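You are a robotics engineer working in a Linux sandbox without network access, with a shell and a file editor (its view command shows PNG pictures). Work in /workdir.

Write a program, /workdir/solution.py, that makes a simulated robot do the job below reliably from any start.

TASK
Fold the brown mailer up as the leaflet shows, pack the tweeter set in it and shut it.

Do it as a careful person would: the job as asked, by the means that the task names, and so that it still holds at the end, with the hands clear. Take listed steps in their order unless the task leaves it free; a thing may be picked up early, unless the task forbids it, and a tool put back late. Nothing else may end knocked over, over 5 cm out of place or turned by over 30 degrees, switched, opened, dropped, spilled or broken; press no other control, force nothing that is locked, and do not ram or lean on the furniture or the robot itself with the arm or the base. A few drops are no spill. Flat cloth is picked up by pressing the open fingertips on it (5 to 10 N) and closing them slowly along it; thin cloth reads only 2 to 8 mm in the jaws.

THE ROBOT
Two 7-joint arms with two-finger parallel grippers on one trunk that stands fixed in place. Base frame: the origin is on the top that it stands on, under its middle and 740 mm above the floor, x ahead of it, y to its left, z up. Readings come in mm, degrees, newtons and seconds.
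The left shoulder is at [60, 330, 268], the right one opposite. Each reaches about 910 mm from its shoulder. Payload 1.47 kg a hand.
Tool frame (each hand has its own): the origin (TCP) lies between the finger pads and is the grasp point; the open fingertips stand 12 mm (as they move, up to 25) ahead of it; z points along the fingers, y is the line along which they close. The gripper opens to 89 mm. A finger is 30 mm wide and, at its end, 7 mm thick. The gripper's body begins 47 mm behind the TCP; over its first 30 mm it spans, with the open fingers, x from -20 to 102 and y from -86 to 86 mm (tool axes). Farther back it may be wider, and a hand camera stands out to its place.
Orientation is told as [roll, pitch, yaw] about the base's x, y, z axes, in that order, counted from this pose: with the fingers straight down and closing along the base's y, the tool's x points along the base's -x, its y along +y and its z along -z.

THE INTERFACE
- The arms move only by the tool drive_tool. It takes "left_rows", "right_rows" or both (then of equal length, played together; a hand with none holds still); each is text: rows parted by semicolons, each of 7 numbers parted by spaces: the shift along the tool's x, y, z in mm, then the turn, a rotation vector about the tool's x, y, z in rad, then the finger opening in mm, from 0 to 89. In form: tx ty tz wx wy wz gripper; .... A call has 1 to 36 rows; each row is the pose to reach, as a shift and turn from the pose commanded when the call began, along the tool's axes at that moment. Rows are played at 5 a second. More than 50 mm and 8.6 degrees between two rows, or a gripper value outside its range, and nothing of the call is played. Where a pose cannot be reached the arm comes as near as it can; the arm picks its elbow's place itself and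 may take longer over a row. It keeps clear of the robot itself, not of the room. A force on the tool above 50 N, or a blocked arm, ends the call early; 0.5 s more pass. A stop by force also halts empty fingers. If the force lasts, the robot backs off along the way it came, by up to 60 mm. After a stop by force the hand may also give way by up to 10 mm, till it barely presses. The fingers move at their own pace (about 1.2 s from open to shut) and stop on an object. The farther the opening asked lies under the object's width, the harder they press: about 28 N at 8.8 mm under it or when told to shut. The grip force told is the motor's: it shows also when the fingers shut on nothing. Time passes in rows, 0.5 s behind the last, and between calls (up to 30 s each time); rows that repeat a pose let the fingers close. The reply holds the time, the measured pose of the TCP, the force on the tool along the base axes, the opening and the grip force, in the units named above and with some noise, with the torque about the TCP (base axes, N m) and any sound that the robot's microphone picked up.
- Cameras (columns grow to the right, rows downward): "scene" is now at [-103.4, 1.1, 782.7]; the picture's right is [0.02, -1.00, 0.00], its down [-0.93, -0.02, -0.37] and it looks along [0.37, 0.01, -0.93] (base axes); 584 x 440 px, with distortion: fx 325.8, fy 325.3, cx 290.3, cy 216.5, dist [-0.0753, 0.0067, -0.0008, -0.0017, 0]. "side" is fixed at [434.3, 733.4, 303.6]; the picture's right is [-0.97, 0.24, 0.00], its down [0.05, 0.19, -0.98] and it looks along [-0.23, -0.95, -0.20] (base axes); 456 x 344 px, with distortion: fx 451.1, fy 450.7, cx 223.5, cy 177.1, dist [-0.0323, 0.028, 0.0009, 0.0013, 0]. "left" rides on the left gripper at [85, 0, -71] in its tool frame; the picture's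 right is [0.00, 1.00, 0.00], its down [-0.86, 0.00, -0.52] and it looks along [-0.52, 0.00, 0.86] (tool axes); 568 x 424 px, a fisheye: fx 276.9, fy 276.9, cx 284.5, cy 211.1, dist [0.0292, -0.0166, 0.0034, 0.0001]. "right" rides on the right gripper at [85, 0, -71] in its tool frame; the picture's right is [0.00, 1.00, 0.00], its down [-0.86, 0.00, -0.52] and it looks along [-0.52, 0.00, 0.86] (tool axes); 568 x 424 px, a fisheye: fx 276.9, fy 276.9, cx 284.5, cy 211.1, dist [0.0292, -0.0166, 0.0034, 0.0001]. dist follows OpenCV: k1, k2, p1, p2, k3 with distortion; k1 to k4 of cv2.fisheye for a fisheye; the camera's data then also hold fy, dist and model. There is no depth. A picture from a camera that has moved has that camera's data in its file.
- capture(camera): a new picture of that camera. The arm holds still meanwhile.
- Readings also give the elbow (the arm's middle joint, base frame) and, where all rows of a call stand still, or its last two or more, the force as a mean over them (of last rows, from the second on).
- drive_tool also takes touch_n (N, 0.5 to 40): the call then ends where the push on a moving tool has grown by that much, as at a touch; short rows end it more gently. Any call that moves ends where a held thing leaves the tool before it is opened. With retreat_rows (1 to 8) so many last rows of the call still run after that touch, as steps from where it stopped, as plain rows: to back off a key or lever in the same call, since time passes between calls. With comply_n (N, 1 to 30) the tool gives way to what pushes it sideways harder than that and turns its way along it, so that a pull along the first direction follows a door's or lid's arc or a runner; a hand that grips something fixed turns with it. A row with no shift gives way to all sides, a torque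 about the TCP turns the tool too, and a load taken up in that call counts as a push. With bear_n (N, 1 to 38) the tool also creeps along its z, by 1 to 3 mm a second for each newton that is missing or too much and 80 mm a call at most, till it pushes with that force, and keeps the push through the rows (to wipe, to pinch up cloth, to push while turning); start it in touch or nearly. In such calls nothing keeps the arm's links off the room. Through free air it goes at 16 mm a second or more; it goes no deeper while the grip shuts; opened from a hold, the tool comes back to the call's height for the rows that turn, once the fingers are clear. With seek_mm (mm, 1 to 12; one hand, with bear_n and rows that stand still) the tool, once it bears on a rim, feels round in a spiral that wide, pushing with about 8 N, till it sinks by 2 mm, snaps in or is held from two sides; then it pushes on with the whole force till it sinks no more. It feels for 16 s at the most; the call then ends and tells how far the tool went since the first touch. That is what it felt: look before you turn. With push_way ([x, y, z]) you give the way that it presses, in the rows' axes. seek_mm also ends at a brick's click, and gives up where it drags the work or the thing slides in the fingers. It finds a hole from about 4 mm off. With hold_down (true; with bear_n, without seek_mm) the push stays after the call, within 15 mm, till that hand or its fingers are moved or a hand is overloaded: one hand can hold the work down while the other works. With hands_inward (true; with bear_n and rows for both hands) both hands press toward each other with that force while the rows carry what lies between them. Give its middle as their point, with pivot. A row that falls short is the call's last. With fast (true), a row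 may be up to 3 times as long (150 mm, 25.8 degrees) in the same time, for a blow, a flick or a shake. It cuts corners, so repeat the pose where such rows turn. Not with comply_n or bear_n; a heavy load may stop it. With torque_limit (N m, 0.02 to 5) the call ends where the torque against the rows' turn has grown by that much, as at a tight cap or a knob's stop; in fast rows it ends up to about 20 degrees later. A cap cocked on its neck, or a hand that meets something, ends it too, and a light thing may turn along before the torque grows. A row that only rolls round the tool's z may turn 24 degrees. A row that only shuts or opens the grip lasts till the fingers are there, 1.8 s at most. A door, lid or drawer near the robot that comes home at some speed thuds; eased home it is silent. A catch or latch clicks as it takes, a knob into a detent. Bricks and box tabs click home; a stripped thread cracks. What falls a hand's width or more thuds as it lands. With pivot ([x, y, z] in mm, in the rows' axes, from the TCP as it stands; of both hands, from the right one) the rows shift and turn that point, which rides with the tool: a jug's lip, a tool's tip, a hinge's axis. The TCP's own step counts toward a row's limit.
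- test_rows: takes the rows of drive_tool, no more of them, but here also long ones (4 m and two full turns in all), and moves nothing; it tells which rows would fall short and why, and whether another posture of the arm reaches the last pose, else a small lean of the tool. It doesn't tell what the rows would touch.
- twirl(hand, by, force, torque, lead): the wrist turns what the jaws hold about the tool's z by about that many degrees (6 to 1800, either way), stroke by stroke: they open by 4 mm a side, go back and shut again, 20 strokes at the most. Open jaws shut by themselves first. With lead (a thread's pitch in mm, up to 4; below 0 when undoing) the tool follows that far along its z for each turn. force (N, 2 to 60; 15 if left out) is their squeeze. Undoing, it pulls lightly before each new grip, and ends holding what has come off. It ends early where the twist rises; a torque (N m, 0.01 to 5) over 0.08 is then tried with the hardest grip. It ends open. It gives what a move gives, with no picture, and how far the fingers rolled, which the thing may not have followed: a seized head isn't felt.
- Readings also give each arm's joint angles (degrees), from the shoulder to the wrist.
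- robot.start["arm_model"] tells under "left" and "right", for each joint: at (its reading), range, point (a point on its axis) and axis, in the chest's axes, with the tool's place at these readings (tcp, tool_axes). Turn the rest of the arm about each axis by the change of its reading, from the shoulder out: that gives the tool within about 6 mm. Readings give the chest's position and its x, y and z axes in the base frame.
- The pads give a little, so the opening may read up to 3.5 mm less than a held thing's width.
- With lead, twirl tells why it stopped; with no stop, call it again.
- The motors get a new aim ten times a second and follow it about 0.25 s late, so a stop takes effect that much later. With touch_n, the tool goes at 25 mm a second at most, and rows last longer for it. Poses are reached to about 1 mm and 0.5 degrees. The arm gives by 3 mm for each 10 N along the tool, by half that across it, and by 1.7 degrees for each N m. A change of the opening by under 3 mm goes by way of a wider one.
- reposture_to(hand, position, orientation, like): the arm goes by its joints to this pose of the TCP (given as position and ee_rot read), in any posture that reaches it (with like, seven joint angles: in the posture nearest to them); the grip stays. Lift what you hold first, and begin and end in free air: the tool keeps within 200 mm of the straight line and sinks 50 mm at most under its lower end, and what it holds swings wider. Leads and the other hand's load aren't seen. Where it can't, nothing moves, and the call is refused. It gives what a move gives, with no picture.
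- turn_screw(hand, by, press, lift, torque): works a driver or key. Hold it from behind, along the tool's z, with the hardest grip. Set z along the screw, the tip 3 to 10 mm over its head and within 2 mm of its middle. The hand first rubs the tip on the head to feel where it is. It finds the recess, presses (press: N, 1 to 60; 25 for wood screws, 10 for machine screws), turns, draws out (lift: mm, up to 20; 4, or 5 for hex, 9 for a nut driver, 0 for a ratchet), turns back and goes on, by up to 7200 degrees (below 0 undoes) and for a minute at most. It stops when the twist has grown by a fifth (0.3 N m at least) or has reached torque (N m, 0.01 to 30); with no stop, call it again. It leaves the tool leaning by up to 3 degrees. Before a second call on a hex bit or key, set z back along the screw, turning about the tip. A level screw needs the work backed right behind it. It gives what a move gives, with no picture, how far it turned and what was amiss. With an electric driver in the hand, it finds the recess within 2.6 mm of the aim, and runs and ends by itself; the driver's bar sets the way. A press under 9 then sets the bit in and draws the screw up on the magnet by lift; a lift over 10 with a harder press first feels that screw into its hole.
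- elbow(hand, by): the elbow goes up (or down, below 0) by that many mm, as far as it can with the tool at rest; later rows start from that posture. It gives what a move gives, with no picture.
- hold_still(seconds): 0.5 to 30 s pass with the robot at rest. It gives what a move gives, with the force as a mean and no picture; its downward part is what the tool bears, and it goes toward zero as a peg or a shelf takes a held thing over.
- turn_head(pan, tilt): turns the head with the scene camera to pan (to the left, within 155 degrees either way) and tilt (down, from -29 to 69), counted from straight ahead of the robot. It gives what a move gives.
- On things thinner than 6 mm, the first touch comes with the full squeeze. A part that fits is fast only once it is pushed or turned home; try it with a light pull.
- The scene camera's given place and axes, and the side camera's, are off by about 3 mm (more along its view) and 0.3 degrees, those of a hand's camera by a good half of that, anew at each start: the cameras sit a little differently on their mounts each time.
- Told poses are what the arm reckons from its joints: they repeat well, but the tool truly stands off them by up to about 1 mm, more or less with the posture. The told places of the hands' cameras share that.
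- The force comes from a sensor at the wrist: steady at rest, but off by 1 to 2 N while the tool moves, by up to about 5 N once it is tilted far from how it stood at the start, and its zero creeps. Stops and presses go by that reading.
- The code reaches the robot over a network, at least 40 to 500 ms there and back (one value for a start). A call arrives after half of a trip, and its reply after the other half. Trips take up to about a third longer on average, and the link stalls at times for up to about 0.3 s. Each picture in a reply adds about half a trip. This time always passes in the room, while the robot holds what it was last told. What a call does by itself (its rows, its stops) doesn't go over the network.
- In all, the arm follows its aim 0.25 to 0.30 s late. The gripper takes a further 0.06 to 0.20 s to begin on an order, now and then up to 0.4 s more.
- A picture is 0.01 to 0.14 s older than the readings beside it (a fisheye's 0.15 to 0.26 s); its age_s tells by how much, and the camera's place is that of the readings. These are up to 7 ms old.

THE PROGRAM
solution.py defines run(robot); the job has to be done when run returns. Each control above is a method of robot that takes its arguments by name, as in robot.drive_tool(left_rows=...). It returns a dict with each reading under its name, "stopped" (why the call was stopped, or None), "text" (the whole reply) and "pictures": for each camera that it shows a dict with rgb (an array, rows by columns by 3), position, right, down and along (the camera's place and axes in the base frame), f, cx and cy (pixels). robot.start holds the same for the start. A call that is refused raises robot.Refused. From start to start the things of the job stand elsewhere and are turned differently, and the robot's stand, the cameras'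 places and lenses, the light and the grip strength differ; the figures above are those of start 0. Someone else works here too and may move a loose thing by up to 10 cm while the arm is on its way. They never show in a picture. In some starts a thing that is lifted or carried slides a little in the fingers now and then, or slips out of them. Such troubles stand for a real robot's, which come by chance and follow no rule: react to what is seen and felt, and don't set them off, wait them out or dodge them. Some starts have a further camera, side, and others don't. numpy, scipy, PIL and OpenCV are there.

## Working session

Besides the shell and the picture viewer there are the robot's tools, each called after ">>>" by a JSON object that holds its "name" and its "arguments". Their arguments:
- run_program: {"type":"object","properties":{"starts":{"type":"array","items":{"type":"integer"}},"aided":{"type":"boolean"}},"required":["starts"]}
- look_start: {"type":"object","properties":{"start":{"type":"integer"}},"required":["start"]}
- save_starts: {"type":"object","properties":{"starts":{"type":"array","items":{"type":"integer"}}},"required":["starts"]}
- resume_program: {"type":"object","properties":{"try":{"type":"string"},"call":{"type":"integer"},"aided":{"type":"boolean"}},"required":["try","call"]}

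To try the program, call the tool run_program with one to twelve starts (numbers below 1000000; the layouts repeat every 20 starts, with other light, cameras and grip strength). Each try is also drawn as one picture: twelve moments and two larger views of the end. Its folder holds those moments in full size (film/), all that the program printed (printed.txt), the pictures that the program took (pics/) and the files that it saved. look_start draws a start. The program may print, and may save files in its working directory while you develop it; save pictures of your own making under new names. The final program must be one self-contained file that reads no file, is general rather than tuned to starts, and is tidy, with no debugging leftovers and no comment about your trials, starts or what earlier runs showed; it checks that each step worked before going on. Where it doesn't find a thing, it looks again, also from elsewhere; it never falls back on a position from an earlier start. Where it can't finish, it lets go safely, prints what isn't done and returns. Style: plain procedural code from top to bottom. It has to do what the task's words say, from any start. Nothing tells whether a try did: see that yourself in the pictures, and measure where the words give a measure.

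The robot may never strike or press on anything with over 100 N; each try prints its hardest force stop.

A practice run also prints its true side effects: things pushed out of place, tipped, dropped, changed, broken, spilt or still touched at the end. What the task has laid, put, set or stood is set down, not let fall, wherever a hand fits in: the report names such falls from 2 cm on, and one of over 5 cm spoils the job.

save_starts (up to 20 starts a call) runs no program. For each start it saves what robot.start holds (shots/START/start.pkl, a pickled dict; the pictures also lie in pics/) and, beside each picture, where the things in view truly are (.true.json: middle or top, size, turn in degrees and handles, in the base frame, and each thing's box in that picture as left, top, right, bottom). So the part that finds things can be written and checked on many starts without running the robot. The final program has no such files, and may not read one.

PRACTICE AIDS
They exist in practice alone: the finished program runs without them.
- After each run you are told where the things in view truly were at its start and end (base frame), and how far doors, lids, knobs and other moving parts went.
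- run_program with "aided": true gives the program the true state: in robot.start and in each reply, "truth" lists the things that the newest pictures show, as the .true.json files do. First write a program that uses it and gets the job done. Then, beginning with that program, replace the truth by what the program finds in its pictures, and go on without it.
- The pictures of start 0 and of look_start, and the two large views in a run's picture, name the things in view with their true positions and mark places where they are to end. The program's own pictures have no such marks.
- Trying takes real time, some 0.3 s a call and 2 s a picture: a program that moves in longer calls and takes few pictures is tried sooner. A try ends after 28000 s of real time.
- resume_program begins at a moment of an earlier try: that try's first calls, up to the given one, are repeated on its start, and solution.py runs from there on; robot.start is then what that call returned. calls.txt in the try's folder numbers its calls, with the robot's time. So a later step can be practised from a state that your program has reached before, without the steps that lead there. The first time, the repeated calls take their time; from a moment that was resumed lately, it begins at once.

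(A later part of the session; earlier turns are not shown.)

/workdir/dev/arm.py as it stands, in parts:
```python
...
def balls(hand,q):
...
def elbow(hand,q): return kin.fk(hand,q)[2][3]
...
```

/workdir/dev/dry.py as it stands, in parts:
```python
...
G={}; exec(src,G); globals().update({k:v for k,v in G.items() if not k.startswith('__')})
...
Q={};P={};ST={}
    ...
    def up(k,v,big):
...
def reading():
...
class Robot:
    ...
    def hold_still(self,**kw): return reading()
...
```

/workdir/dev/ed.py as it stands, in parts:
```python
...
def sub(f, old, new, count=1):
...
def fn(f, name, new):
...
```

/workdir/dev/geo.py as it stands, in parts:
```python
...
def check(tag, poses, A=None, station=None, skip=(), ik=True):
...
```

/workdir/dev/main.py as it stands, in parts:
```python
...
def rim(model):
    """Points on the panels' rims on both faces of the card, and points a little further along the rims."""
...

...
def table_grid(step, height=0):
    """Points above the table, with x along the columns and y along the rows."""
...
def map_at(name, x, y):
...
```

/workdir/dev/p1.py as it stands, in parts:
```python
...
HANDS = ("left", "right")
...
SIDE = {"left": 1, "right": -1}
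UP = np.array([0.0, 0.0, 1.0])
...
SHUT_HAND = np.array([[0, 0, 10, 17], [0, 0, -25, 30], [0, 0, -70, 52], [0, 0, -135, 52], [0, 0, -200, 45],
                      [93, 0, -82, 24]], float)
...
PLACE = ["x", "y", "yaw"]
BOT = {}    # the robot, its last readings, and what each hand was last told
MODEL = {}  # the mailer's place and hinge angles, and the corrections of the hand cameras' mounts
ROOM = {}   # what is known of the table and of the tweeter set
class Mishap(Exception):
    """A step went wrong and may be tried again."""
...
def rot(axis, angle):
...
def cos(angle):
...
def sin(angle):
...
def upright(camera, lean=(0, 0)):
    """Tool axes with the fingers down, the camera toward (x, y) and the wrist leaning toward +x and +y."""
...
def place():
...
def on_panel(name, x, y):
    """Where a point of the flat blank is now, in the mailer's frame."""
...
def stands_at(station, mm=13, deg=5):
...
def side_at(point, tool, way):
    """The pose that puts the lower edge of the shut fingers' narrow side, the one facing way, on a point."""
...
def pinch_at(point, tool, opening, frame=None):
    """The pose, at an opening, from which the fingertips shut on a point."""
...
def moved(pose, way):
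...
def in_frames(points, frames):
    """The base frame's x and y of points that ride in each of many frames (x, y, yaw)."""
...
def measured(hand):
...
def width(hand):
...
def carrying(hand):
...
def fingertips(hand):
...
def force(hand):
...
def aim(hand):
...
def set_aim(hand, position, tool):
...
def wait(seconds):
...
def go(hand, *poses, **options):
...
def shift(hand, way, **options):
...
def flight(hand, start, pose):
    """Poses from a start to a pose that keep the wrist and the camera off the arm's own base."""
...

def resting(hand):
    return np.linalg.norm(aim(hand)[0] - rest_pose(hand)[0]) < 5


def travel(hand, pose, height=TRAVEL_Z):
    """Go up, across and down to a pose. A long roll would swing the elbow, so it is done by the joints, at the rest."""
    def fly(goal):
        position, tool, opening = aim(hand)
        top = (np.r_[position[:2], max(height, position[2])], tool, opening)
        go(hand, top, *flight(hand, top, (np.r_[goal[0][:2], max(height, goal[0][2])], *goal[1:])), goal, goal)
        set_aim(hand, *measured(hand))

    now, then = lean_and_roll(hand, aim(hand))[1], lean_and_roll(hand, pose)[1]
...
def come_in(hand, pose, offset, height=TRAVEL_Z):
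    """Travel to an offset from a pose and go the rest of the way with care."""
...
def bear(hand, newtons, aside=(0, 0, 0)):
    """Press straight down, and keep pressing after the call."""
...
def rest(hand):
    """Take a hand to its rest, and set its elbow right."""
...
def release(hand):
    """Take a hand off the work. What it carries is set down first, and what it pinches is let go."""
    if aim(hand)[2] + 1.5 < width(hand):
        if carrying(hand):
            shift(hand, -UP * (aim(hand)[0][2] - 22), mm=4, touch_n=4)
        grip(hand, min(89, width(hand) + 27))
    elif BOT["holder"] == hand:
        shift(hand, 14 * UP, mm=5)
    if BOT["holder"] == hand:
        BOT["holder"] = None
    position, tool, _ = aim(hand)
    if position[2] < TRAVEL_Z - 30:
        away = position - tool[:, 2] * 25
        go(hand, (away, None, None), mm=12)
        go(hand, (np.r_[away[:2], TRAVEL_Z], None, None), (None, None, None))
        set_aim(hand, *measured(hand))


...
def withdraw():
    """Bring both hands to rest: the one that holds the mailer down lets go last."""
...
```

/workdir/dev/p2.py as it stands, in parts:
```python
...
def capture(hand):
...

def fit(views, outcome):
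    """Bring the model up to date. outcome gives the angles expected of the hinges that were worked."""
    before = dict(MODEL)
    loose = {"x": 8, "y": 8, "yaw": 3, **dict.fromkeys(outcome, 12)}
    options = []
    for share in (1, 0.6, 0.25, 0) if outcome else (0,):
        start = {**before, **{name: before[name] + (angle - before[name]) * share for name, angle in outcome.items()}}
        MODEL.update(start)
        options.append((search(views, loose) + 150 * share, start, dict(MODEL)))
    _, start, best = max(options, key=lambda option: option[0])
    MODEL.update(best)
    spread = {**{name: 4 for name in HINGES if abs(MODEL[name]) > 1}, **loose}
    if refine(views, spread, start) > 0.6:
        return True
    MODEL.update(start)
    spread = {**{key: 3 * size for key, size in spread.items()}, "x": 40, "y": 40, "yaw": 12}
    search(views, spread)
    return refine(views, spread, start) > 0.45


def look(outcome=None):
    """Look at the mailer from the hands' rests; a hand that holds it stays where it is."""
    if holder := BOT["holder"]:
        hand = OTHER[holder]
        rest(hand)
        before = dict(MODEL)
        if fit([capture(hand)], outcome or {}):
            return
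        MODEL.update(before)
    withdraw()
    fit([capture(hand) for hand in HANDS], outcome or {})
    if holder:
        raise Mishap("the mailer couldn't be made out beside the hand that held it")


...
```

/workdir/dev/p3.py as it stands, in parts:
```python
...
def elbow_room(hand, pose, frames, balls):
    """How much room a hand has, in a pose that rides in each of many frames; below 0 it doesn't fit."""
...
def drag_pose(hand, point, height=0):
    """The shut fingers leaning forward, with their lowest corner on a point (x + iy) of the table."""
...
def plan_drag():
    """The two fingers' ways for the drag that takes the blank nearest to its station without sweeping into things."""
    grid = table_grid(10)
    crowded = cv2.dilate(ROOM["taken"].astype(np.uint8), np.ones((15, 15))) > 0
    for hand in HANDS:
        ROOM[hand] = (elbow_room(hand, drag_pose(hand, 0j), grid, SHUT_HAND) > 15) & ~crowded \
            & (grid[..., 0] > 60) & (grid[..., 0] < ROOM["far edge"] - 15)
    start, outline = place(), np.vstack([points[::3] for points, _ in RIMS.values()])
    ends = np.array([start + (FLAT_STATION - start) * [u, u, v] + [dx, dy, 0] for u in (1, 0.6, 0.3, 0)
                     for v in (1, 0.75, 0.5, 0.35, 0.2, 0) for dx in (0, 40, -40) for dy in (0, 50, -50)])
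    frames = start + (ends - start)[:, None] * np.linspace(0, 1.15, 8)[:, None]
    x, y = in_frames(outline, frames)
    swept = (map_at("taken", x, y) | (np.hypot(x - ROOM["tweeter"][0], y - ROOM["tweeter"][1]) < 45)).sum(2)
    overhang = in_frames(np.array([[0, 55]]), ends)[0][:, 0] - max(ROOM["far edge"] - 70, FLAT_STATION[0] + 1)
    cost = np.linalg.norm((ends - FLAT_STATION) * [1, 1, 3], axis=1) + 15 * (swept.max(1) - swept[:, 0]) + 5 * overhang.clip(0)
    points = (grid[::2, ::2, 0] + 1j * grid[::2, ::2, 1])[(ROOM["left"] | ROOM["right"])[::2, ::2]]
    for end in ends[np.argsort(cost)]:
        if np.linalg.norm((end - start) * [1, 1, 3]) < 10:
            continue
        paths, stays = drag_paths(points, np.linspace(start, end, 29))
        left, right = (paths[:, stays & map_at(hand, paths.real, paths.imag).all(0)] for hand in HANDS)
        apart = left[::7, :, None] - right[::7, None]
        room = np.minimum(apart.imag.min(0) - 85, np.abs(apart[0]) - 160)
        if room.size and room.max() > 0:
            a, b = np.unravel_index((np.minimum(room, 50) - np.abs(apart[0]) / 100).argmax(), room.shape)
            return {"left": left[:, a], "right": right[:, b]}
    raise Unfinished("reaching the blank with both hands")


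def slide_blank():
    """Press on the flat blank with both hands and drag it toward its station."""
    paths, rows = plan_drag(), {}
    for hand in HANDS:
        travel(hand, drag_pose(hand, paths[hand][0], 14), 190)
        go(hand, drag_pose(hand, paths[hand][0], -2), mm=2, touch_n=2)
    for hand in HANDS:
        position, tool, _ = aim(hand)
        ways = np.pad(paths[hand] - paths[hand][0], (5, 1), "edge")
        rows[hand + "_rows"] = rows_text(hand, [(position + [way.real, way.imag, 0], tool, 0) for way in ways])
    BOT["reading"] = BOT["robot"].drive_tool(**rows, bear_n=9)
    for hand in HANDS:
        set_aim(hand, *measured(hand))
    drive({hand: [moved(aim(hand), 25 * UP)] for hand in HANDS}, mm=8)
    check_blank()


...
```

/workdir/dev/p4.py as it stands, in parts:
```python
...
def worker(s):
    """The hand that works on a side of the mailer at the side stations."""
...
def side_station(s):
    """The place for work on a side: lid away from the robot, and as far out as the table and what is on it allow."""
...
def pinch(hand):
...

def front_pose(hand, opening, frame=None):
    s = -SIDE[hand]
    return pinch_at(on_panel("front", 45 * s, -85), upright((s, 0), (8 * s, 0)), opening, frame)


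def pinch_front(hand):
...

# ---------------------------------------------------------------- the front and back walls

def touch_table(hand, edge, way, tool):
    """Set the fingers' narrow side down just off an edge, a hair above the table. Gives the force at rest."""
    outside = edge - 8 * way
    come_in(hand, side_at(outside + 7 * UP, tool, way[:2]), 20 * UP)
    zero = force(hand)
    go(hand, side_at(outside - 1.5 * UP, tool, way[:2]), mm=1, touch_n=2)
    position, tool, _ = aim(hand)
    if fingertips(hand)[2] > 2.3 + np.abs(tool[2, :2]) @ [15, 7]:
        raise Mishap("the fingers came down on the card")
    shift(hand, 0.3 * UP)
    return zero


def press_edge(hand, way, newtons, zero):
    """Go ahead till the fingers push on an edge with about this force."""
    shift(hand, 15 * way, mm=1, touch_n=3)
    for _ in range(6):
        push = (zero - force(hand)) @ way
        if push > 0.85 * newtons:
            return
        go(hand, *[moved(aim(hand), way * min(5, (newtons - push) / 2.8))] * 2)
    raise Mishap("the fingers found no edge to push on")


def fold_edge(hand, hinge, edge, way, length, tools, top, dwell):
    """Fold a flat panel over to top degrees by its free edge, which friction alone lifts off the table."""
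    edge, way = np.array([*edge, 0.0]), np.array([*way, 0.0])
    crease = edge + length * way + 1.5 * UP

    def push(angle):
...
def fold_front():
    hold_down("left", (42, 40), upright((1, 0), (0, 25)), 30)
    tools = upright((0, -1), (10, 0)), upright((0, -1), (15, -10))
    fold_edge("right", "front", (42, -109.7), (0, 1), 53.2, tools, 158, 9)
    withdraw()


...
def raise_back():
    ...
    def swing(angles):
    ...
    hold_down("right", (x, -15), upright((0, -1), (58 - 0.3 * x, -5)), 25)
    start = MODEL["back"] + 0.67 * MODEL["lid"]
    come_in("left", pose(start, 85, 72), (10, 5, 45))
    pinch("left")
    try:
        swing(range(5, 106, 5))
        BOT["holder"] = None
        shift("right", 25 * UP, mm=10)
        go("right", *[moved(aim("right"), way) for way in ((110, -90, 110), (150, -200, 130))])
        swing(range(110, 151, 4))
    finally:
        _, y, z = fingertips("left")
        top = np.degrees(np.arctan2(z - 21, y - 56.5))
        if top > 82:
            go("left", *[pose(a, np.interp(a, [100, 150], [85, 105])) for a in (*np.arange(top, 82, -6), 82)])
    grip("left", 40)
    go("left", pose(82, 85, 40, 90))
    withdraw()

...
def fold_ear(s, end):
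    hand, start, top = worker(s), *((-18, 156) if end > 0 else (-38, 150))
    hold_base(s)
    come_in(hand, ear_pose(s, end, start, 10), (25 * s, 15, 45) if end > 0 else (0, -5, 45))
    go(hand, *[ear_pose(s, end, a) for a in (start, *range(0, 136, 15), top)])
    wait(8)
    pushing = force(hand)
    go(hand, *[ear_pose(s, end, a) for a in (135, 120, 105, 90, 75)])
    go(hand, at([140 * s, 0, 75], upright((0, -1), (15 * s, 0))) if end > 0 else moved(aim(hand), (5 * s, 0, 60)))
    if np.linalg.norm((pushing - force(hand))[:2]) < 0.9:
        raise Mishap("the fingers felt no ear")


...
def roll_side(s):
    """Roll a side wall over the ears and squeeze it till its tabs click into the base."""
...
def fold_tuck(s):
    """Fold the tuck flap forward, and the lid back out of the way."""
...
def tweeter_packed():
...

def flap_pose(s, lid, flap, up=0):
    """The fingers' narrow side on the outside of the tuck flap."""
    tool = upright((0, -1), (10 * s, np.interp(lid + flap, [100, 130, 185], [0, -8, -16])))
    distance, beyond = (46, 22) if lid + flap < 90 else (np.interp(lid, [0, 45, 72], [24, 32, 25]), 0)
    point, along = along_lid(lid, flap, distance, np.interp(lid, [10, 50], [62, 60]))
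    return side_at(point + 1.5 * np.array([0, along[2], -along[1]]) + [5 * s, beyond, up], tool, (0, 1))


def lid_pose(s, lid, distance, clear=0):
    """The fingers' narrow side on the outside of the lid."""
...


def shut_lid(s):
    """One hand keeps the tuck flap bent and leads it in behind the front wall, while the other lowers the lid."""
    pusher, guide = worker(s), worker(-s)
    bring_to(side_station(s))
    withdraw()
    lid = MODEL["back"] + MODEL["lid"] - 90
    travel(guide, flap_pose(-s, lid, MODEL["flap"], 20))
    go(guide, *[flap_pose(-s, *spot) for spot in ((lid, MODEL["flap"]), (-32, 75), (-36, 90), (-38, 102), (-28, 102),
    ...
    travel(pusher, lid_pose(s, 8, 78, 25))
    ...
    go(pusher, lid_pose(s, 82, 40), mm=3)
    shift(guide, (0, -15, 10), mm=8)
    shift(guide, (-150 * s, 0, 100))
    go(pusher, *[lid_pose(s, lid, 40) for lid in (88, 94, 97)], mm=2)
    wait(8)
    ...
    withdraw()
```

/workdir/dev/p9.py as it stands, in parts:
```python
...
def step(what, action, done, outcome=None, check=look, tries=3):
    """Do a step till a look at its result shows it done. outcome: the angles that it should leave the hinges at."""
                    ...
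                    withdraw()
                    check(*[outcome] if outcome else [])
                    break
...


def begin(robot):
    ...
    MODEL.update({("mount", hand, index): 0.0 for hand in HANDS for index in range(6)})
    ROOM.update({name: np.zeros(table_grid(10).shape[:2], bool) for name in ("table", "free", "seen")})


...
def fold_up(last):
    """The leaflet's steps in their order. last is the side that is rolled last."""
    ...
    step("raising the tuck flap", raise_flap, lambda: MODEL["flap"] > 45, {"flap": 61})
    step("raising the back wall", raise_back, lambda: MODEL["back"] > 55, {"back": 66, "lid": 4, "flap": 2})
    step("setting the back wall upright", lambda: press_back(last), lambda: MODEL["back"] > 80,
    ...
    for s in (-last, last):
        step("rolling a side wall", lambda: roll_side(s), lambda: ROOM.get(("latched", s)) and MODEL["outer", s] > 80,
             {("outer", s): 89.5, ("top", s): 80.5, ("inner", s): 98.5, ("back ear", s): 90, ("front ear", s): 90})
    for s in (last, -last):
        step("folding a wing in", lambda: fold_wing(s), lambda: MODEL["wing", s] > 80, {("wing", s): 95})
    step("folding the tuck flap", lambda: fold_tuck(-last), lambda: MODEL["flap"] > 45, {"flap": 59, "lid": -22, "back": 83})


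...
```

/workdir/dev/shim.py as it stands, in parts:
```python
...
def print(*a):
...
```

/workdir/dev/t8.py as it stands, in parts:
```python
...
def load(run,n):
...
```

```bash
cd /workdir; ls dev; cat dev/mk; cat dev/shim.py; cat dev/assist.py; cat dev/ed.py; cat dev/rs; cat dev/tr
```

```text
__pycache__
arm.py
assist.py
cam.py
dry.py
ed.py
geo.py
kin.py
kin0.py
last
lg
lg2
lib.py
main.py
mk
mont.py
old_p3_cage.py
ops.py
p1.py
p2.py
p3.py
p4.py
p9.py
rs
shim.py
t1.py
t2.py
t3.py
t4.py
t5.py
t6.py
t7.py
t8.py
t9.py
top.py
tr
x1.py
x2.py
x3.py
xr.py
#!/bin/sh
cd /workdir; cat dev/p[0-9].py > dev/main.py; cat dev/main.py dev/shim.py $1 > solution.py; python3 -m py_compile solution.py


# ======== development shim ========
import pickle, time, traceback
np.set_printoptions(suppress=True, precision=1, linewidth=200)
_LOG = open("log.txt", "w"); _TR = open("trace.txt", "w")
_T = {}; _N = [0]; _VIEWS = {}
_NAMES = {"front": "front wall", "back": "back wall", "lid": "lid", "flap": "tuck flap"}
_SHORT = {"front": "FW", "back": "BW", "lid": "LID", "flap": "TF"}
for _s, _w in ((1, "right"), (-1, "left")):
    for _k, _n, _a in (("front ear", "front ear", "fe"), ("back ear", "back ear", "be"), ("outer", "outer wall", "o"), ("top", "wall top", "t"), ("inner", "inner wall", "i"), ("wing", "lid wing", "w")):
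        _NAMES[_k, _s] = _w + " " + _n; _SHORT[_k, _s] = _w[0] + _a
def _log(*a):
    _LOG.write("#%d %.0f " % (_N[0], BOT.get("reading", {}).get("t", 0)) + " ".join(str(x) for x in a) + "\n"); _LOG.flush()
def _truth():
    m = _T.get("brown mailer"); o = {}
    if m: o.update(x=m["centre"][0], y=m["centre"][1], yaw=m["yaw"], tilt=m["tilt"])
    for k, n in _NAMES.items():
        if "brown mailer " + n in _T: o[k] = _T["brown mailer " + n]["now"]
    return o
_last = {}
def _changes():
    t = _truth(); o = ""
    if "x" in t:
        m = (t["x"], t["y"], t["yaw"], t["tilt"])
        if _last.get("M") != m: o += " M=%g,%g,%g" % m[:3] + (" tilt%g" % m[3] if m[3] else ""); _last["M"] = m
    w = _T.get("tweeter set")
    if w:
        m = (*w["centre"], w["yaw"], w["tilt"])
        if _last.get("W") != m: o += " TW=%g,%g,%g,%g tilt%g" % m; _last["W"] = m
    for k in _NAMES:
        if k in t and abs(t[k] - _last.get(k, 0)) >= 1.5: o += " %s=%.0f" % (_SHORT[k], t[k]); _last[k] = t[k]
    return o
class _Proxy:
    def __init__(self, robot):
        self._r = robot; self.start = robot.start; self.Refused = robot.Refused; self._note(robot.start)
    def _note(self, r):
        for t in r.get("truth") or []: _T[t["name"]] = t
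    def __getattr__(self, name):
        f = getattr(self._r, name)
        def call(**kw):
            try: r = f(**kw)
            except self.Refused as e:
                _TR.write("#%d REFUSED %s %s\n" % (_N[0], name, str(e)[:150])); raise
            _N[0] += 1; self._note(r)
            import sys
            fr = sys._getframe(1); who = []
            while fr and len(who) < 2:
                n = fr.f_code.co_name
                if n not in ("drive", "go", "shift", "grip", "wrapped", "<listcomp>", "<lambda>", "step", "run", "_run", "wait"): who.append(n)
                fr = fr.f_back
            o = "#%d %s %s" % (_N[0], r.get("t", ""), "<".join(who))
            if name == "test_rows": o += " " + r["text"][:300].replace("\n", " | ")
            if "left_position" in r and "yaw" in MODEL:
                old = BOT["reading"]; BOT["reading"] = r
                for h in HANDS:
                    if h + "_rows" in kw or kw.get("hand") == h or (name == "hold_still" and measured(h)[0][2] < 250):
                        o += " %s%s F%s g%.0f" % (h[0].upper(), fingertips(h), force(h), width(h))
                        if r["stopped"] and "as much as" not in r["stopped"] or name == "reposture_to" or who[0] in ("come_in", "swing"): o += " q" + str(np.round(r[h + "_joint angles"]).astype(int))
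                        if h == "right" and r["right_elbow"][1] < -490: o += " ELBOW%.0f" % r["right_elbow"][1]
                BOT["reading"] = old
                o += "".join(" !" + l[:150] for l in r["text"].split("\n") if l.startswith("heard") or "out of reach" in l)
                if r["stopped"]: o += " TOUCH" if "as much as was asked" in r["stopped"] else " STOP " + r["stopped"][:80]
            _TR.write(" ".join((o + " |" + _changes()).split()).replace("[ ", "[") + "\n"); _TR.flush()
            return r
        return call
def _versus():
    t = _truth(); o = "model %s" % place()
    if "x" in t: o += " err %s" % np.array([MODEL["x"] - t["x"], MODEL["y"] - t["y"], wrap(MODEL["yaw"] - t["yaw"])])
    return o + "".join(" %s=%.0f/%s" % (_SHORT[k], MODEL[k], "%.0f" % t[k] if k in t else "?") for k in _NAMES if abs(MODEL[k]) > 2.5 and abs(MODEL[k] - t.get(k, 999)) > 2.5 or abs(MODEL[k] - t.get(k, MODEL[k])) > 4)
def _wrap(name, after):
    f = globals()[name]
    def wrapped(*a, **kw):
        before = dict(MODEL); t0 = time.process_time(); r = f(*a, **kw); after(r, a, kw, before, time.process_time() - t0); return r
    globals()[name] = wrapped
def _save_view(r, a, kw, before, dt):
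    r["id"] = _N[0]
    with open("view_%04d.pkl" % _N[0], "wb") as f:
        pickle.dump(dict(picture={k: v for k, v in r.items() if k not in ("red", "brown", "table", "known", "behind", "vote")}, hand=a[0], other=measured(OTHER[a[0]]), model=before, truth=_truth(), tweeter=_T.get("tweeter set")), f)
_Q = []
_wrap("capture", _save_view)
_wrap("refine", lambda r, a, kw, b, dt: _Q.append(round(float(r), 2)))
def _seen(tag):
    def after(r, a, kw, b, dt):
        _log(tag, "q", _Q[:], "%.1fs" % dt, _versus()); _Q.clear()
    return after
_wrap("find_blank", _seen("blank"))
_ASSIST = False
def _looked(r, a, kw, b, dt):
    with open("fit_%04d.pkl" % _N[0], "wb") as f: pickle.dump(dict(ids=[v["id"] for v in a[0]], outcome=a[1], before=b, after=dict(MODEL), truth=_truth()), f)
    _seen("fit" + "".join(v["hand"][0].upper() for v in a[0]))(r, a, kw, b, dt)
    t = _truth()
    if _ASSIST and "x" in t:
        if np.hypot(MODEL["x"] - t["x"], MODEL["y"] - t["y"]) > 4 or any(abs(MODEL[k] - t[k]) > 10 for k in _NAMES if k in t):
            _log("ASSIST"); MODEL.update({k: v for k, v in t.items() if k != "tilt"})
_wrap("fit", _looked)
_wrap("calibrate", lambda *x: (_seen("calib")(*x), _log(np.array([[MODEL["mount", h, i] * (1 if i < 3 else 10) for i in range(6)] for h in HANDS]).ravel())))
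_wrap("work_distance", lambda r, *x: _log("work x", r, "far edge", ROOM["far edge"]))
_S = []
_wrap("match_tweeter", lambda r, a, kw, b, dt: _S.append(round(float(r[0]), 2)))
def _tw(r, a, kw, b, dt):
    w = _T.get("tweeter set")
    _log("tweeter", _S[:], "%.1fs" % dt, r, "" if r is None or not w else "err %s" % np.array([r[0] - w["centre"][0], r[1] - w["centre"][1], wrap(2 * (r[2] - w["yaw"])) / 2])); _S.clear()
_wrap("find_tweeter", _tw)
_wrap("plan_drag", lambda r, a, kw, b, dt: _log("drag", *[np.round(r[h][[0, -1]]) for h in HANDS], "to", _E[-1], "%.1fs" % dt))
_E = []
_wrap("drag_paths", lambda r, a, kw, b, dt: _E.append(a[1][-1]))
_wrap("tweeter_grasp", lambda r, a, kw, b, dt: _log("grasp", r[0], r[1][:, 2], "cam", r[1][:, 0], r[2]))
_print = print
def print(*a):
    _print(*a); _log("PRINT", *a)
_RESUME = None; _STEP = [0]
def _skipping(): return _RESUME is not None and _STEP[0] < _RESUME["step"]
def _restore():
    MODEL.update(_RESUME["MODEL"]); ROOM.update(_RESUME["ROOM"]); BOT.update(aim=dict(_RESUME["aim"]), holder=_RESUME["holder"]); _N[0] = _RESUME["n"]
def _skippable(name):
    f = globals()[name]
    def wrapped(*a, **kw):
        if _skipping(): _restore()
        else: return f(*a, **kw)
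    globals()[name] = wrapped
for _n in ("survey", "check_blank", "calibrate"): _skippable(_n)
_step = step
def step(what, *a, **kw):
    _STEP[0] += 1
    if _skipping(): return _restore()
    with open("state_%02d.pkl" % _STEP[0], "wb") as f: pickle.dump(dict(step=_STEP[0], n=_N[0], MODEL=MODEL, ROOM=ROOM, aim=BOT["aim"], holder=BOT["holder"]), f)
    _log("== STEP", _STEP[0], what); _TR.write("#%d == STEP %d %s\n" % (_N[0], _STEP[0], what))
    return _step(what, *a, **kw)
_run = run
def run(robot):
    try: _run(_Proxy(robot)); _log("end")
    except Exception: _log(traceback.format_exc()[-900:]); _print(traceback.format_exc()[-300:])
_ASSIST = True
import re
def sub(f, old, new, count=1):
    p='/workdir/dev/'+f; s=open(p).read()
    assert s.count(old)>=1, ('missing', old[:60])
    assert count!=1 or s.count(old)==1, ('several', old[:60])
    open(p,'w').write(s.replace(old,new))
def fn(f, name, new):
    p='/workdir/dev/'+f; s=open(p).read()
    m=re.search(r'^def %s\(.*?(?=^\S|\Z)'%name, s[:]+'', re.S|re.M)
    start=s.index('def %s('%name) if s.startswith('def %s('%name) else s.index('\ndef %s('%name)+1
    rest=s[start:]; m=re.search(r'\n\n\n(?=\S)',rest); end=start+(m.start()+1 if m else len(rest))
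    open(p,'w').write(s[:start]+new.strip('\n')+'\n'+s[end:])
#!/usr/bin/env python3
# dev/rs RUN STEP [extra.py]: build a solution.py that goes on from that step; prints the call number
import sys,pickle,base64,zlib,os
raw=open('/workdir/runs/%s/state_%02d.pkl'%(sys.argv[1],int(sys.argv[2])),'rb').read()
x='import base64,zlib\n_RESUME=pickle.loads(zlib.decompress(base64.b64decode(%r)))\n'%base64.b64encode(zlib.compress(raw))
x+=''.join(open(f).read() for f in sys.argv[3:])
open('/workdir/dev/xr.py','w').write(x); os.system('/workdir/dev/mk dev/xr.py'); print('call',pickle.loads(raw)['n'])
#!/bin/sh
# dev/tr RUN FROM TO [width]
awk -v a=$2 -v b=$3 '{n=substr($1,2)+0} n>=a&&n<=b' /workdir/runs/$1/trace.txt | cut -c1-${4:-230}
```

```bash
cd /workdir; cat dev/dry.py; cat dev/arm.py; ls runs | tail -12; ls runs/060_start3 | head -30
```

```text
import sys,re; sys.path.insert(0,'/workdir/dev')
import numpy as np, kin, arm
from scipy.spatial.transform import Rotation as Rot
src=open('/workdir/dev/main.py').read()
src=re.sub(r'raise Mishap\(','str(',src)
G={}; exec(src,G); globals().update({k:v for k,v in G.items() if not k.startswith('__')})
np.set_printoptions(suppress=True,precision=0,linewidth=200)
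Q={};P={};ST={}
def note(hand):
    q=Q[hand]; fr=sys._getframe(2); names=[]
    while fr: names.append(fr.f_code.co_name); fr=fr.f_back
    s=ST.setdefault(hand,dict(q4=(0,''),q6=(999,''),q7=(0,''),q3=(0,''),el=(999,''),gap=(999,''),err=(0,'')))
    who='<'.join([n for n in names if n not in('drive','go','shift','grip','drive_tool','<lambda>','<module>','step')][:2])
    def up(k,v,big):
        if (v>s[k][0])==big: s[k]=(v,who)
    up('q4',q[3],True); up('q7',abs(q[6]),True); up('q6',q[5],False); up('q3',abs(q[2]),True); up('el',arm.elbow(hand,q)[1]*-SIDE[hand]*-1*SIDE[hand]*SIDE[hand] if 0 else -abs(arm.elbow(hand,q)[1]),False)
    g=arm.gap(Q['left'],Q['right']).split(); 
    if float(g[0])<s['gap'][0]: s['gap']=(float(g[0]),g[1]+' '+who)
def reading():
    r=dict(stopped=None,text='heard: click',t=0)
    for h in HANDS:
        r[h+'_position']=P[h][0]; r[h+'_ee_rot']=Rot.from_matrix(P[h][1]@STRAIGHT_DOWN).as_euler('xyz',degrees=True); r[h+'_grip_width']=P[h][2]; r[h+'_wrist_force']=[0,0,0]; r[h+'_joint angles']=Q[h]
    return r
class Robot:
    class Refused(Exception): pass
    def drive_tool(self,**kw):
        rows={h:[list(map(float,r.split())) for r in kw[h+'_rows'].split(';')] for h in HANDS if h+'_rows' in kw}
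        base={h:aim(h) for h in rows}
        for i in range(len(next(iter(rows.values())))):
            for h in rows:
                r=rows[h][i]; p=(base[h][0]+base[h][1]@r[:3],base[h][1]@Rot.from_rotvec(r[3:6]).as_matrix(),r[6])
                Q[h],e=arm.track(h,Q[h],[p],P[h]); P[h]=p
            for h in rows: note(h)
        return reading()
    def hold_still(self,**kw): return reading()
    def reposture_to(self,hand,position,like,orientation):
        R=Rot.from_euler('xyz',orientation,degrees=True).as_matrix()@STRAIGHT_DOWN
        Q[hand]=kin.ik(hand,np.array(position),R,like,pull=0)[0]; P[hand]=(np.array(position),R,P[hand][2]); return reading()
for h in HANDS: Q[h],P[h]=arm.home(h)
rb=Robot(); rb.start=reading(); begin(rb)
def look(outcome=None):
    if BOT['holder']:
        hand=OTHER[BOT['holder']]; position,tool,opening=aim(hand)
        G['fit']=lambda v,o:True; G['capture']=lambda h:None; real_look()
    else: withdraw()
    MODEL.update(outcome or {})
real_look=G['look']; G['look']=look
G['press_edge']=lambda hand,way,n,z: shift(hand,9*way)
G['spot_tweeter']=lambda *a:0
def step(what,action,done,outcome=None,**kw):
    ST.clear(); action(); look(outcome); o=what[:22]
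    for h,s in ST.items():
        for k,bad in (('q4',s['q4'][0]>162),('q6',s['q6'][0]<10),('q7',s['q7'][0]>150),('q3',s['q3'][0]>75),('el',h=='right' and s['el'][0]<-460),('gap',s['gap'][0]<45)):
            if bad: o+=' | %s %s=%.0f %s'%(h[0].upper(),k,*s[k])
    print(o,flush=True)
G['step']=step
side=int(sys.argv[1]); off=np.array(list(map(float,sys.argv[2:5])) or [0,0,0])

ROOM['work x']=230+off[0]
MODEL.update(zip(PLACE,G['FLAT_STATION'])); ROOM['far edge']=375; ROOM['tweeter']=np.array([240,-345.*side,0])
fold_up(side); step('pack',lambda:pack_tweeter(side),None); step('shut',lambda:shut_lid(side),None)
import sys; sys.path.insert(0,'/workdir/dev')
import numpy as np, kin
from scipy.spatial.transform import Rotation as Rot
import main as M
np.set_printoptions(suppress=True,precision=0,linewidth=200)
def track(hand,q,poses,start):
    now=start
    for p in poses:
        n=int(max(np.linalg.norm(p[0]-now[0])/15,np.degrees(np.linalg.norm(M.turn_between(now[1],p[1])))/4))+1
        for u in np.arange(1,n+1)/n:
            q,e=kin.ik(hand,now[0]+(p[0]-now[0])*u,M.blend(now[1],p[1],u),q,pull=0,iters=8)
        now=p
    return q,e
def balls(hand,q):
    p,R,pts,axs,fr=kin.fk(hand,q); B=[];N=[]
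    def seg(a,b,r,name):
        for u in np.linspace(0,1,6): B.append([*(a+(b-a)*u),r]);N.append(name)
    seg(pts[0]-[0,0,200],pts[0],60,'base'); seg(pts[1],pts[2],58,'upper'); seg(pts[3],pts[3]+fr[3]@[-77.5,0,100],52,'elbow'); seg(pts[3]+fr[3]@[-77.5,0,100],pts[4],48,'fore'); seg(pts[5],pts[6],52,'wrist')
    for x,y,z,r in M.SHUT_HAND: B.append([*(p+R@[x,y,z]),r]);N.append('cam' if x else 'hand')
    return np.array(B),N
def gap(ql,qr):
    (A,na),(B,nb)=balls('left',ql),balls('right',qr)
    d=np.linalg.norm(A[:,None,:3]-B[None,:,:3],axis=2)-A[:,3:]-B[:,3]
    i,j=np.unravel_index(d.argmin(),d.shape); return '%.0f %s-%s'%(d.min(),na[i],nb[j])
def elbow(hand,q): return kin.fk(hand,q)[2][3]
def trav(hand,q,now,pose,h=272):
    top=(np.r_[now[0][:2],max(h,now[0][2])],now[1],0)
    return track(hand,q,[top,*M.flight(hand,top,(np.r_[pose[0][:2],max(h,pose[0][2])],*pose[1:])),pose],now)[0]
def home(hand,y=290,x=300):
    pose=(np.array([x,y*M.SIDE[hand],280.]),M.upright((0,M.SIDE[hand])),89)
    return kin.ik(hand,*pose[:2],[-30,-55,28,146,22,87,77],pull=0)[0],pose
def station(s): M.MODEL.update(zip(M.PLACE,s)); M.MODEL.update({k:0. for k in M.HINGES})
054_start0
055_start3
056_start3
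057_start3
058_start3
059_start7
060_start10
060_start16
060_start19
060_start3
060_start5
060_start7
calls.txt
film
film.png
fit_0152.pkl
fit_0177.pkl
fit_0194.pkl
fit_0217.pkl
fit_0225.pkl
fit_0242.pkl
fit_0251.pkl
fit_0268.pkl
fit_0287.pkl
fit_0299.pkl
fit_0307.pkl
fit_0325.pkl
fit_0335.pkl
fit_0346.pkl
fit_0369.pkl
fit_0380.pkl
fit_0399.pkl
fit_0409.pkl
fit_0419.pkl
fit_0450.pkl
fit_0459.pkl
fit_0469.pkl
fit_0504.pkl
fit_0527.pkl
fit_0537.pkl
fit_0572.pkl
fit_0582.pkl
```

```bash
cd /workdir; cat > /tmp/e1.py <<'EOF'
import sys; sys.path.insert(0,'/workdir/dev')
from ed import *
# 1 elbow
sub('p1.py','''def resting(hand):''','''def lift_elbow(hand):
    """Bring an elbow that has sunk to one side back up."""
    for _ in range(4):
        if abs(BOT["reading"][hand + "_joint angles"][2]) > 48:
            height = BOT["reading"][hand + "_elbow"][2]
            BOT["reading"] = BOT["robot"].elbow(hand=hand, by=float(np.clip((570 - height) / 3, 4, 60)))
    set_aim(hand, *measured(hand))


def resting(hand):''')
sub('p1.py','''        go(hand, top, *flight(hand, top, (np.r_[goal[0][:2], max(height, goal[0][2])], *goal[1:])), goal, goal)
        set_aim(hand, *measured(hand))
''','''        way = [top, *flight(hand, top, (np.r_[goal[0][:2], max(height, goal[0][2])], *goal[1:])), goal]
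        for part in (way[:len(way) // 2], way[len(way) // 2:]) if len(way) > 5 else (way,):
            go(hand, *part, part[-1])
            lift_elbow(hand)
''')
# 2 release
sub('p1.py','''    if aim(hand)[2] + 1.5 < width(hand):
        if carrying(hand):''','''    if aim(hand)[2] + 1.5 < width(hand) and (BOT["holder"] != hand or aim(hand)[2] == 0):
        if carrying(hand):''')
# 3 press_edge
fn('p4.py','touch_table','''
def touch_table(hand, edge, way, tool):
    """Set the fingers' narrow side down just off an edge, a hair above the table. Gives the force at rest."""
    outside = edge - 8 * way
    come_in(hand, side_at(outside + 7 * UP, tool, way[:2]), 20 * UP)
    zero = force(hand)
    for _ in range(3):
        go(hand, side_at(outside - 1.5 * UP, tool, way[:2]), mm=1, touch_n=2)
        if fingertips(hand)[2] < 2.3 + np.abs(aim(hand)[1][2, :2]) @ [15, 7]:
            shift(hand, 0.3 * UP)
            return zero
        if (force(hand) - zero)[2] > 3:
            break
    raise Mishap("the fingers came down on the card")
''')
fn('p4.py','press_edge','''
def press_edge(hand, way, newtons, zero):
    """Go ahead till the fingers push on an edge with about this force."""
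    origin, push = aim(hand)[0], 0
    for _ in range(12):
        if push < 1:
            shift(hand, 12 * way, mm=1, touch_n=3)
        else:
            go(hand, *[moved(aim(hand), way * min(5, (newtons - push) / 2.8))] * 2)
        push = (zero - force(hand)) @ way
        if push > 0.85 * newtons:
            return
        if np.linalg.norm(aim(hand)[0] - origin) > 23:
            break
    raise Mishap("the fingers found no edge to push on")
''')
# 4
sub('p4.py','''((110, -90, 110), (150, -200, 130))])
        swing(range(110, 151, 4))
''','''((110, -90, 110), (170, -260, 150))])
        swing((110, 115, 120, 120))
        wait(8)
''')
sub('p9.py','''lambda: MODEL["back"] > 55, {"back": 66,''','''lambda: MODEL["back"] > 45, {"back": 58,''')
# 5
sub('p4.py','upright((1, 0), (0, 25)), 30)','upright((1, 0), (18, 25)), 30)')
# 7
sub('p4.py','''    pushing = force(hand)
''','')
sub('p4.py','''    if np.linalg.norm((pushing - force(hand))[:2]) < 0.9:
        raise Mishap("the fingers felt no ear")
''','')
# 10
sub('p3.py','''    for end in ends[np.argsort(cost)]:''','''    points = points[np.abs(points[:, None] - ROOM["awkward"]).min(1, initial=999) > 50]
    for end in ends[np.argsort(cost)]:''')
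sub('p3.py','''        travel(hand, drag_pose(hand, paths[hand][0], 14), 190)
        go(hand, drag_pose(hand, paths[hand][0], -2), mm=2, touch_n=2)
''','''        ROOM["awkward"].append(paths[hand][0])  # stays on the list if the hand can't get there
        travel(hand, drag_pose(hand, paths[hand][0], 14), 190)
        go(hand, drag_pose(hand, paths[hand][0], -2), mm=2, touch_n=2)
        ROOM["awkward"].pop()
''')
sub('p9.py','''for name in ("table", "free", "seen")})''','''for name in ("table", "free", "seen")},
                awkward=[], fixed=[])''')
# 8
sub('p2.py','''def fit(views, outcome):
    """Bring the model up to date. outcome gives the angles expected of the hinges that were worked."""''','''def fit(views, outcome, trust):
    """Bring the model up to date. outcome gives the angles meant for the hinges that were worked, and trust
    tips the scales for or against it where the pictures show little of them."""''')
sub('p2.py','150 * share','trust * share')
sub('p2.py','if abs(MODEL[name]) > 1}','if abs(MODEL[name]) > 1 and name not in ROOM["fixed"]}')
sub('p2.py','def look(outcome=None):','def look(outcome=None, trust=40):')
sub('p2.py','fit([capture(hand)], outcome or {})','fit([capture(hand)], outcome or {}, trust)')
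sub('p2.py','for hand in HANDS], outcome or {})','for hand in HANDS], outcome or {}, trust)')
sub('p9.py','check(*[outcome] if outcome else [])','check(*(outcome, -40) if outcome else ())')
sub('p9.py','''        step("rolling a side wall", lambda: roll_side(s), lambda: ROOM.get(("latched", s)) and MODEL["outer", s] > 80,
             {("outer", s): 89.5, ("top", s): 80.5, ("inner", s): 98.5, ("back ear", s): 90, ("front ear", s): 90})
''','''        rolled_up = {("outer", s): 89.5, ("top", s): 80.5, ("inner", s): 98.5, ("back ear", s): 90, ("front ear", s): 90}
        step("rolling a side wall", lambda: roll_side(s), lambda: ROOM.get(("latched", s)) and MODEL["outer", s] > 68,
             rolled_up)
        MODEL.update(rolled_up)
        ROOM["fixed"] += rolled_up
''')
sub('p9.py','''fold_tuck(-last), lambda: MODEL["flap"] > 45''','''fold_tuck(-last), lambda: MODEL["flap"] > 35''')
EOF
python3 /tmp/e1.py; python3 - <<'EOF'
import json,glob
for n in (15,16):
    for f in glob.glob('/workdir/shots/%d/pics/*scene.true.json'%n)+glob.glob('/workdir/shots/%d/*scene.true.json'%n):
        d=json.load(open(f))
        for t in (d if isinstance(d,list) else d.get('things',d)):
            if 'mailer ' not in t['name']: print(n,{k:v for k,v in t.items() if k!='box'})
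EOF
grep -h "work x" runs/060_*/log.txt
```

```text
15 {'name': 'brown mailer', 'centre': [35.0, 170.0, 2.0], 'size': [196.0, 113.0, 3.0], 'yaw': -91.0, 'tilt': 0, 'foot_top_z': [0.0, 3.0]}
15 {'name': 'tweeter set', 'centre': [220.0, -44.0, 19.0], 'size': [135.0, 57.0, 38.0], 'yaw': -104.0, 'tilt': 0, 'foot_top_z': [0.0, 38.0]}
15 {'name': 'leaflet', 'centre': [458.0, 246.0, 133.0], 'size': [420.0, 193.0, 265.0], 'yaw': -80.0, 'tilt': 0, 'foot_top_z': [0.0, 265.0]}
15 {'name': 'tape dispenser', 'centre': [440.0, 680.0, 36.0], 'size': [150.0, 58.0, 72.0], 'yaw': -75.0, 'tilt': 0, 'foot_top_z': [0.0, 72.0]}
15 {'name': 'duct tape', 'centre': [440.0, -270.0, 24.0], 'size': [115.0, 115.0, 48.0], 'yaw': -90.0, 'tilt': 0, 'foot_top_z': [0.0, 48.0]}
16 {'name': 'brown mailer', 'centre': [87.0, 169.0, 2.0], 'size': [196.0, 113.0, 3.0], 'yaw': -88.0, 'tilt': 0, 'foot_top_z': [0.0, 3.0]}
16 {'name': 'tweeter set', 'centre': [215.0, -81.0, 19.0], 'size': [135.0, 57.0, 38.0], 'yaw': -6.0, 'tilt': 0, 'foot_top_z': [0.0, 38.0]}
16 {'name': 'leaflet', 'centre': [468.0, 142.0, 133.0], 'size': [420.0, 193.0, 265.0], 'yaw': -94.0, 'tilt': 0, 'foot_top_z': [0.0, 265.0]}
16 {'name': 'tape dispenser', 'centre': [440.0, 680.0, 36.0], 'size': [150.0, 58.0, 72.0], 'yaw': -75.0, 'tilt': 0, 'foot_top_z': [0.0, 72.0]}
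#116 271 work x 270 far edge 330
#116 285 work x 230 far edge 290
#143 325 work x 270 far edge 330
#143 353 work x 270 far edge 380
#118 269 work x 270 far edge 380
```

```bash
cd /workdir; cat > /tmp/e2.py <<'EOF'
import sys; sys.path.insert(0,'/workdir/dev')
from ed import *
s=open('/workdir/dev/p4.py').read()
a=s.index('def front_pose('); b=s.index('# ---------------------------------------------------------------- the front and back walls')
new='''def pinch_front(hand, x, tool):
    """Take the front wall between the fingers; they stay above a tweeter set that lies behind it."""
    depth, opening = (-99, 26) if tweeter_packed() else (-85, 42)
    point = on_panel("front", x, depth)
    withdraw()
    come_in(hand, pinch_at(point, tool, opening), 42 * UP)
    pinch(hand)
    return point


def hold_front(hand):
    """Keep the box still by its front wall."""
    if BOT["holder"] != hand or width(hand) > 6:
        s = -SIDE[hand]
        pinch_front(hand, 45 * s, upright((s, 0), (8 * s, 0)))
        bear(hand, 8)
        look()


def plan_slide(station):
    """The most comfortable pinch on the front wall, and a clear way to a station: (hand, x, tool, frames)."""
    outline = rim({**MODEL, **dict.fromkeys(PLACE, 0)})[0]
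    options = []
    for power in (1, 0.7, 0.5):
        frames = place() + (station - place()) * np.linspace(0, 1, 14)[:, None] ** [power, power, 1]
        swept = map_at("taken", *in_frames(outline[outline[:, 2] < 50], frames)).sum(1)
        for hand, x, lean, camera in itertools.product(HANDS, (0, 25, -25, 45, -45), (0, 10, -10, 22, -22), (1, -1)):
            tool = upright((camera, 0), (lean, 0))
            pose = pinch_at(on_panel("front", x, -85), tool, 0, (0, 0, 0))
            room = min(45, elbow_room(hand, pose, frames, SHUT_HAND).min())
            across = max(0, (-SIDE[hand] * in_frames(pose[0][None], frames)[1]).max() - 150)
            options.append((room - across / 2 - abs(lean) / 5 - 10 * (swept.max() - swept[0]), hand, x, tool, frames))
    return max(options, key=lambda option: option[0])[1:]


def bring_to(station, mm=13, deg=5):
    """Slide the mailer to a station by its front wall."""
    if not stands_at(station, mm, deg):
        hand, x, tool, frames = plan_slide(station)
        point = pinch_front(hand, x, tool)
        poses = [pinch_at(point + 0.5 * UP, tool, 0, frame) for frame in frames]
        tweeter, packed = ROOM["tweeter"] - place(), tweeter_packed()
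        try:
            go(hand, *poses, mm=15, deg=4, loaded=True)
        finally:
            reached = frames[np.argmin([np.linalg.norm(pose[0] - aim(hand)[0]) for pose in poses])]
            if packed:
                ROOM["tweeter"] = reached + rot("z", reached[2] - MODEL["yaw"]) @ tweeter
            MODEL.update(zip(PLACE, reached))
        withdraw()


'''
open('/workdir/dev/p4.py','w').write(s[:a]+new+s[b:])
sub('p4.py','''    pusher, guide = worker(s), worker(-s)
    bring_to(side_station(s))
''','''    guide, pusher = worker(s), worker(-s)
    bring_to(side_station(s), 25, 12)
''')
s=open('/workdir/dev/p4.py').read()
a=s.index('def shut_lid(')
t=s[a:].replace('flap_pose(-s,','flap_pose(s,').replace('lid_pose(s,','lid_pose(-s,')
t=t.replace('''    shift(guide, (0, -15, 10), mm=8)
    shift(guide, (-150 * s, 0, 100))
''','''    go(guide, *[moved(aim(guide), way) for way in ((0, -8, 10), (0, -12, 60))], mm=8)
''')
open('/workdir/dev/p4.py','w').write(s[:a]+t)
sub('dry.py','''    def hold_still(self,**kw): return reading()''','''    def hold_still(self,**kw): return reading()
    def elbow(self,hand,by):
        q=Q[hand].copy(); q[2]*=0.7; q[0]+=0.2*q[2]; Q[hand]=kin.ik(hand,*P[hand][:2],q,pull=0)[0]; return reading()''')
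sub('dry.py',"r[h+'_joint angles']=Q[h]","r[h+'_joint angles']=Q[h]; r[h+'_elbow']=arm.elbow(h,Q[h])")
sub('dry.py',"err=(0,'')))","err=(0,''),easel=(999,''),mast=(999,'')))")
sub('dry.py',"    g=arm.gap(","""    B,N=arm.balls(hand,q)
    for c,yaw in EASELS:
        L=(B[:,:3]-[*c,0])@rot('z',yaw); u=np.abs(L[:,0])-210; f=-(L[:,1]+96.5)*cos(20)+L[:,2]*sin(20); top=L[:,2]-265
        d=np.linalg.norm(np.clip([u,f,top],0,None),axis=0)+np.minimum(np.max([u,f,top],0),0)-B[:,3]; up('easel',d.min(),False)
    d=np.hypot(B[12:,0]+15,B[12:,1])-25-B[12:,3]; up('mast',d.min(),False)
    g=arm.gap(""")
sub('dry.py',"('gap',s['gap'][0]<45))","('gap',s['gap'][0]<45),('easel',s['easel'][0]<25),('mast',s['mast'][0]<40))")
sub('dry.py',"Q={};P={};ST={}","Q={};P={};ST={}\nimport os; EASELS=[((458,246),-80),((468,142),-94)] if os.environ.get('EASEL') else []\nif os.environ.get('X'): exec(os.environ['X'],G)")
sub('dry.py',"fold_up(side);","""gr=table_grid(10)
ROOM['taken']=np.zeros(gr.shape[:2],bool)
for c,yaw in EASELS:
    L=(gr-[*c,0])@rot('z',yaw); ROOM['taken']|=(np.abs(L[...,0])<210)&(np.abs(L[...,1])<97)|(np.hypot(gr[...,0]-440,gr[...,1]+270)<58)
_ps=G['plan_slide']
def ps(st):
    r=_ps(st); print('   slide',r[0],r[1],'z',r[2][:,2]*100,'cam',r[2][0,0].round(),r[3][[0,3,-1]].tolist().__repr__()[:0],r[3][3],elbow_room(r[0],pinch_at(on_panel('front',r[1],-85),r[2],0,(0,0,0)),r[3],SHUT_HAND).min().round()); return r
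G['plan_slide']=ps
fold_up(side);""")
EOF
python3 /tmp/e2.py; dev/mk dev/assist.py; (time EASEL=1 python3 dev/dry.py 1 0 0 0) > /tmp/d1.txt 2>&1 & python3 dev/dry.py -1 0 0 0 > /tmp/d2.txt 2>&1; wait; cat /tmp/d1.txt; echo; cat /tmp/d2.txt
```

```text
Traceback (most recent call last):
  File "/workdir/dev/dry.py", line 78, in <module>
    fold_up(side); step('pack',lambda:pack_tweeter(side),None); step('shut',lambda:shut_lid(side),None)
    ~~~~~~~^^^^^^
  File "<string>", line 1434, in fold_up
  File "/workdir/dev/dry.py", line 60, in step
    ST.clear(); action(); look(outcome); o=what[:22]
                ~~~~~~^^
  File "<string>", line 1102, in fold_front
  File "<string>", line 969, in hold_down
  File "/workdir/dev/dry.py", line 53, in look
    G['fit']=lambda v,o:True; G['capture']=lambda h:None; real_look()
                                                          ~~~~~~~~~^^
  File "<string>", line 650, in look
TypeError: look.<locals>.<lambda>() takes 2 positional arguments but 3 were given

real	0m0.754s
user	0m0.535s
sys	0m0.048s

Traceback (most recent call last):
  File "/workdir/dev/dry.py", line 78, in <module>
    fold_up(side); step('pack',lambda:pack_tweeter(side),None); step('shut',lambda:shut_lid(side),None)
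    ~~~~~~~^^^^^^
  File "<string>", line 1434, in fold_up
  File "/workdir/dev/dry.py", line 60, in step
    ST.clear(); action(); look(outcome); o=what[:22]
                ~~~~~~^^
  File "<string>", line 1102, in fold_front
  File "<string>", line 969, in hold_down
  File "/workdir/dev/dry.py", line 53, in look
    G['fit']=lambda v,o:True; G['capture']=lambda h:None; real_look()
                                                          ~~~~~~~~~^^
  File "<string>", line 650, in look
TypeError: look.<locals>.<lambda>() takes 2 positional arguments but 3 were given
```

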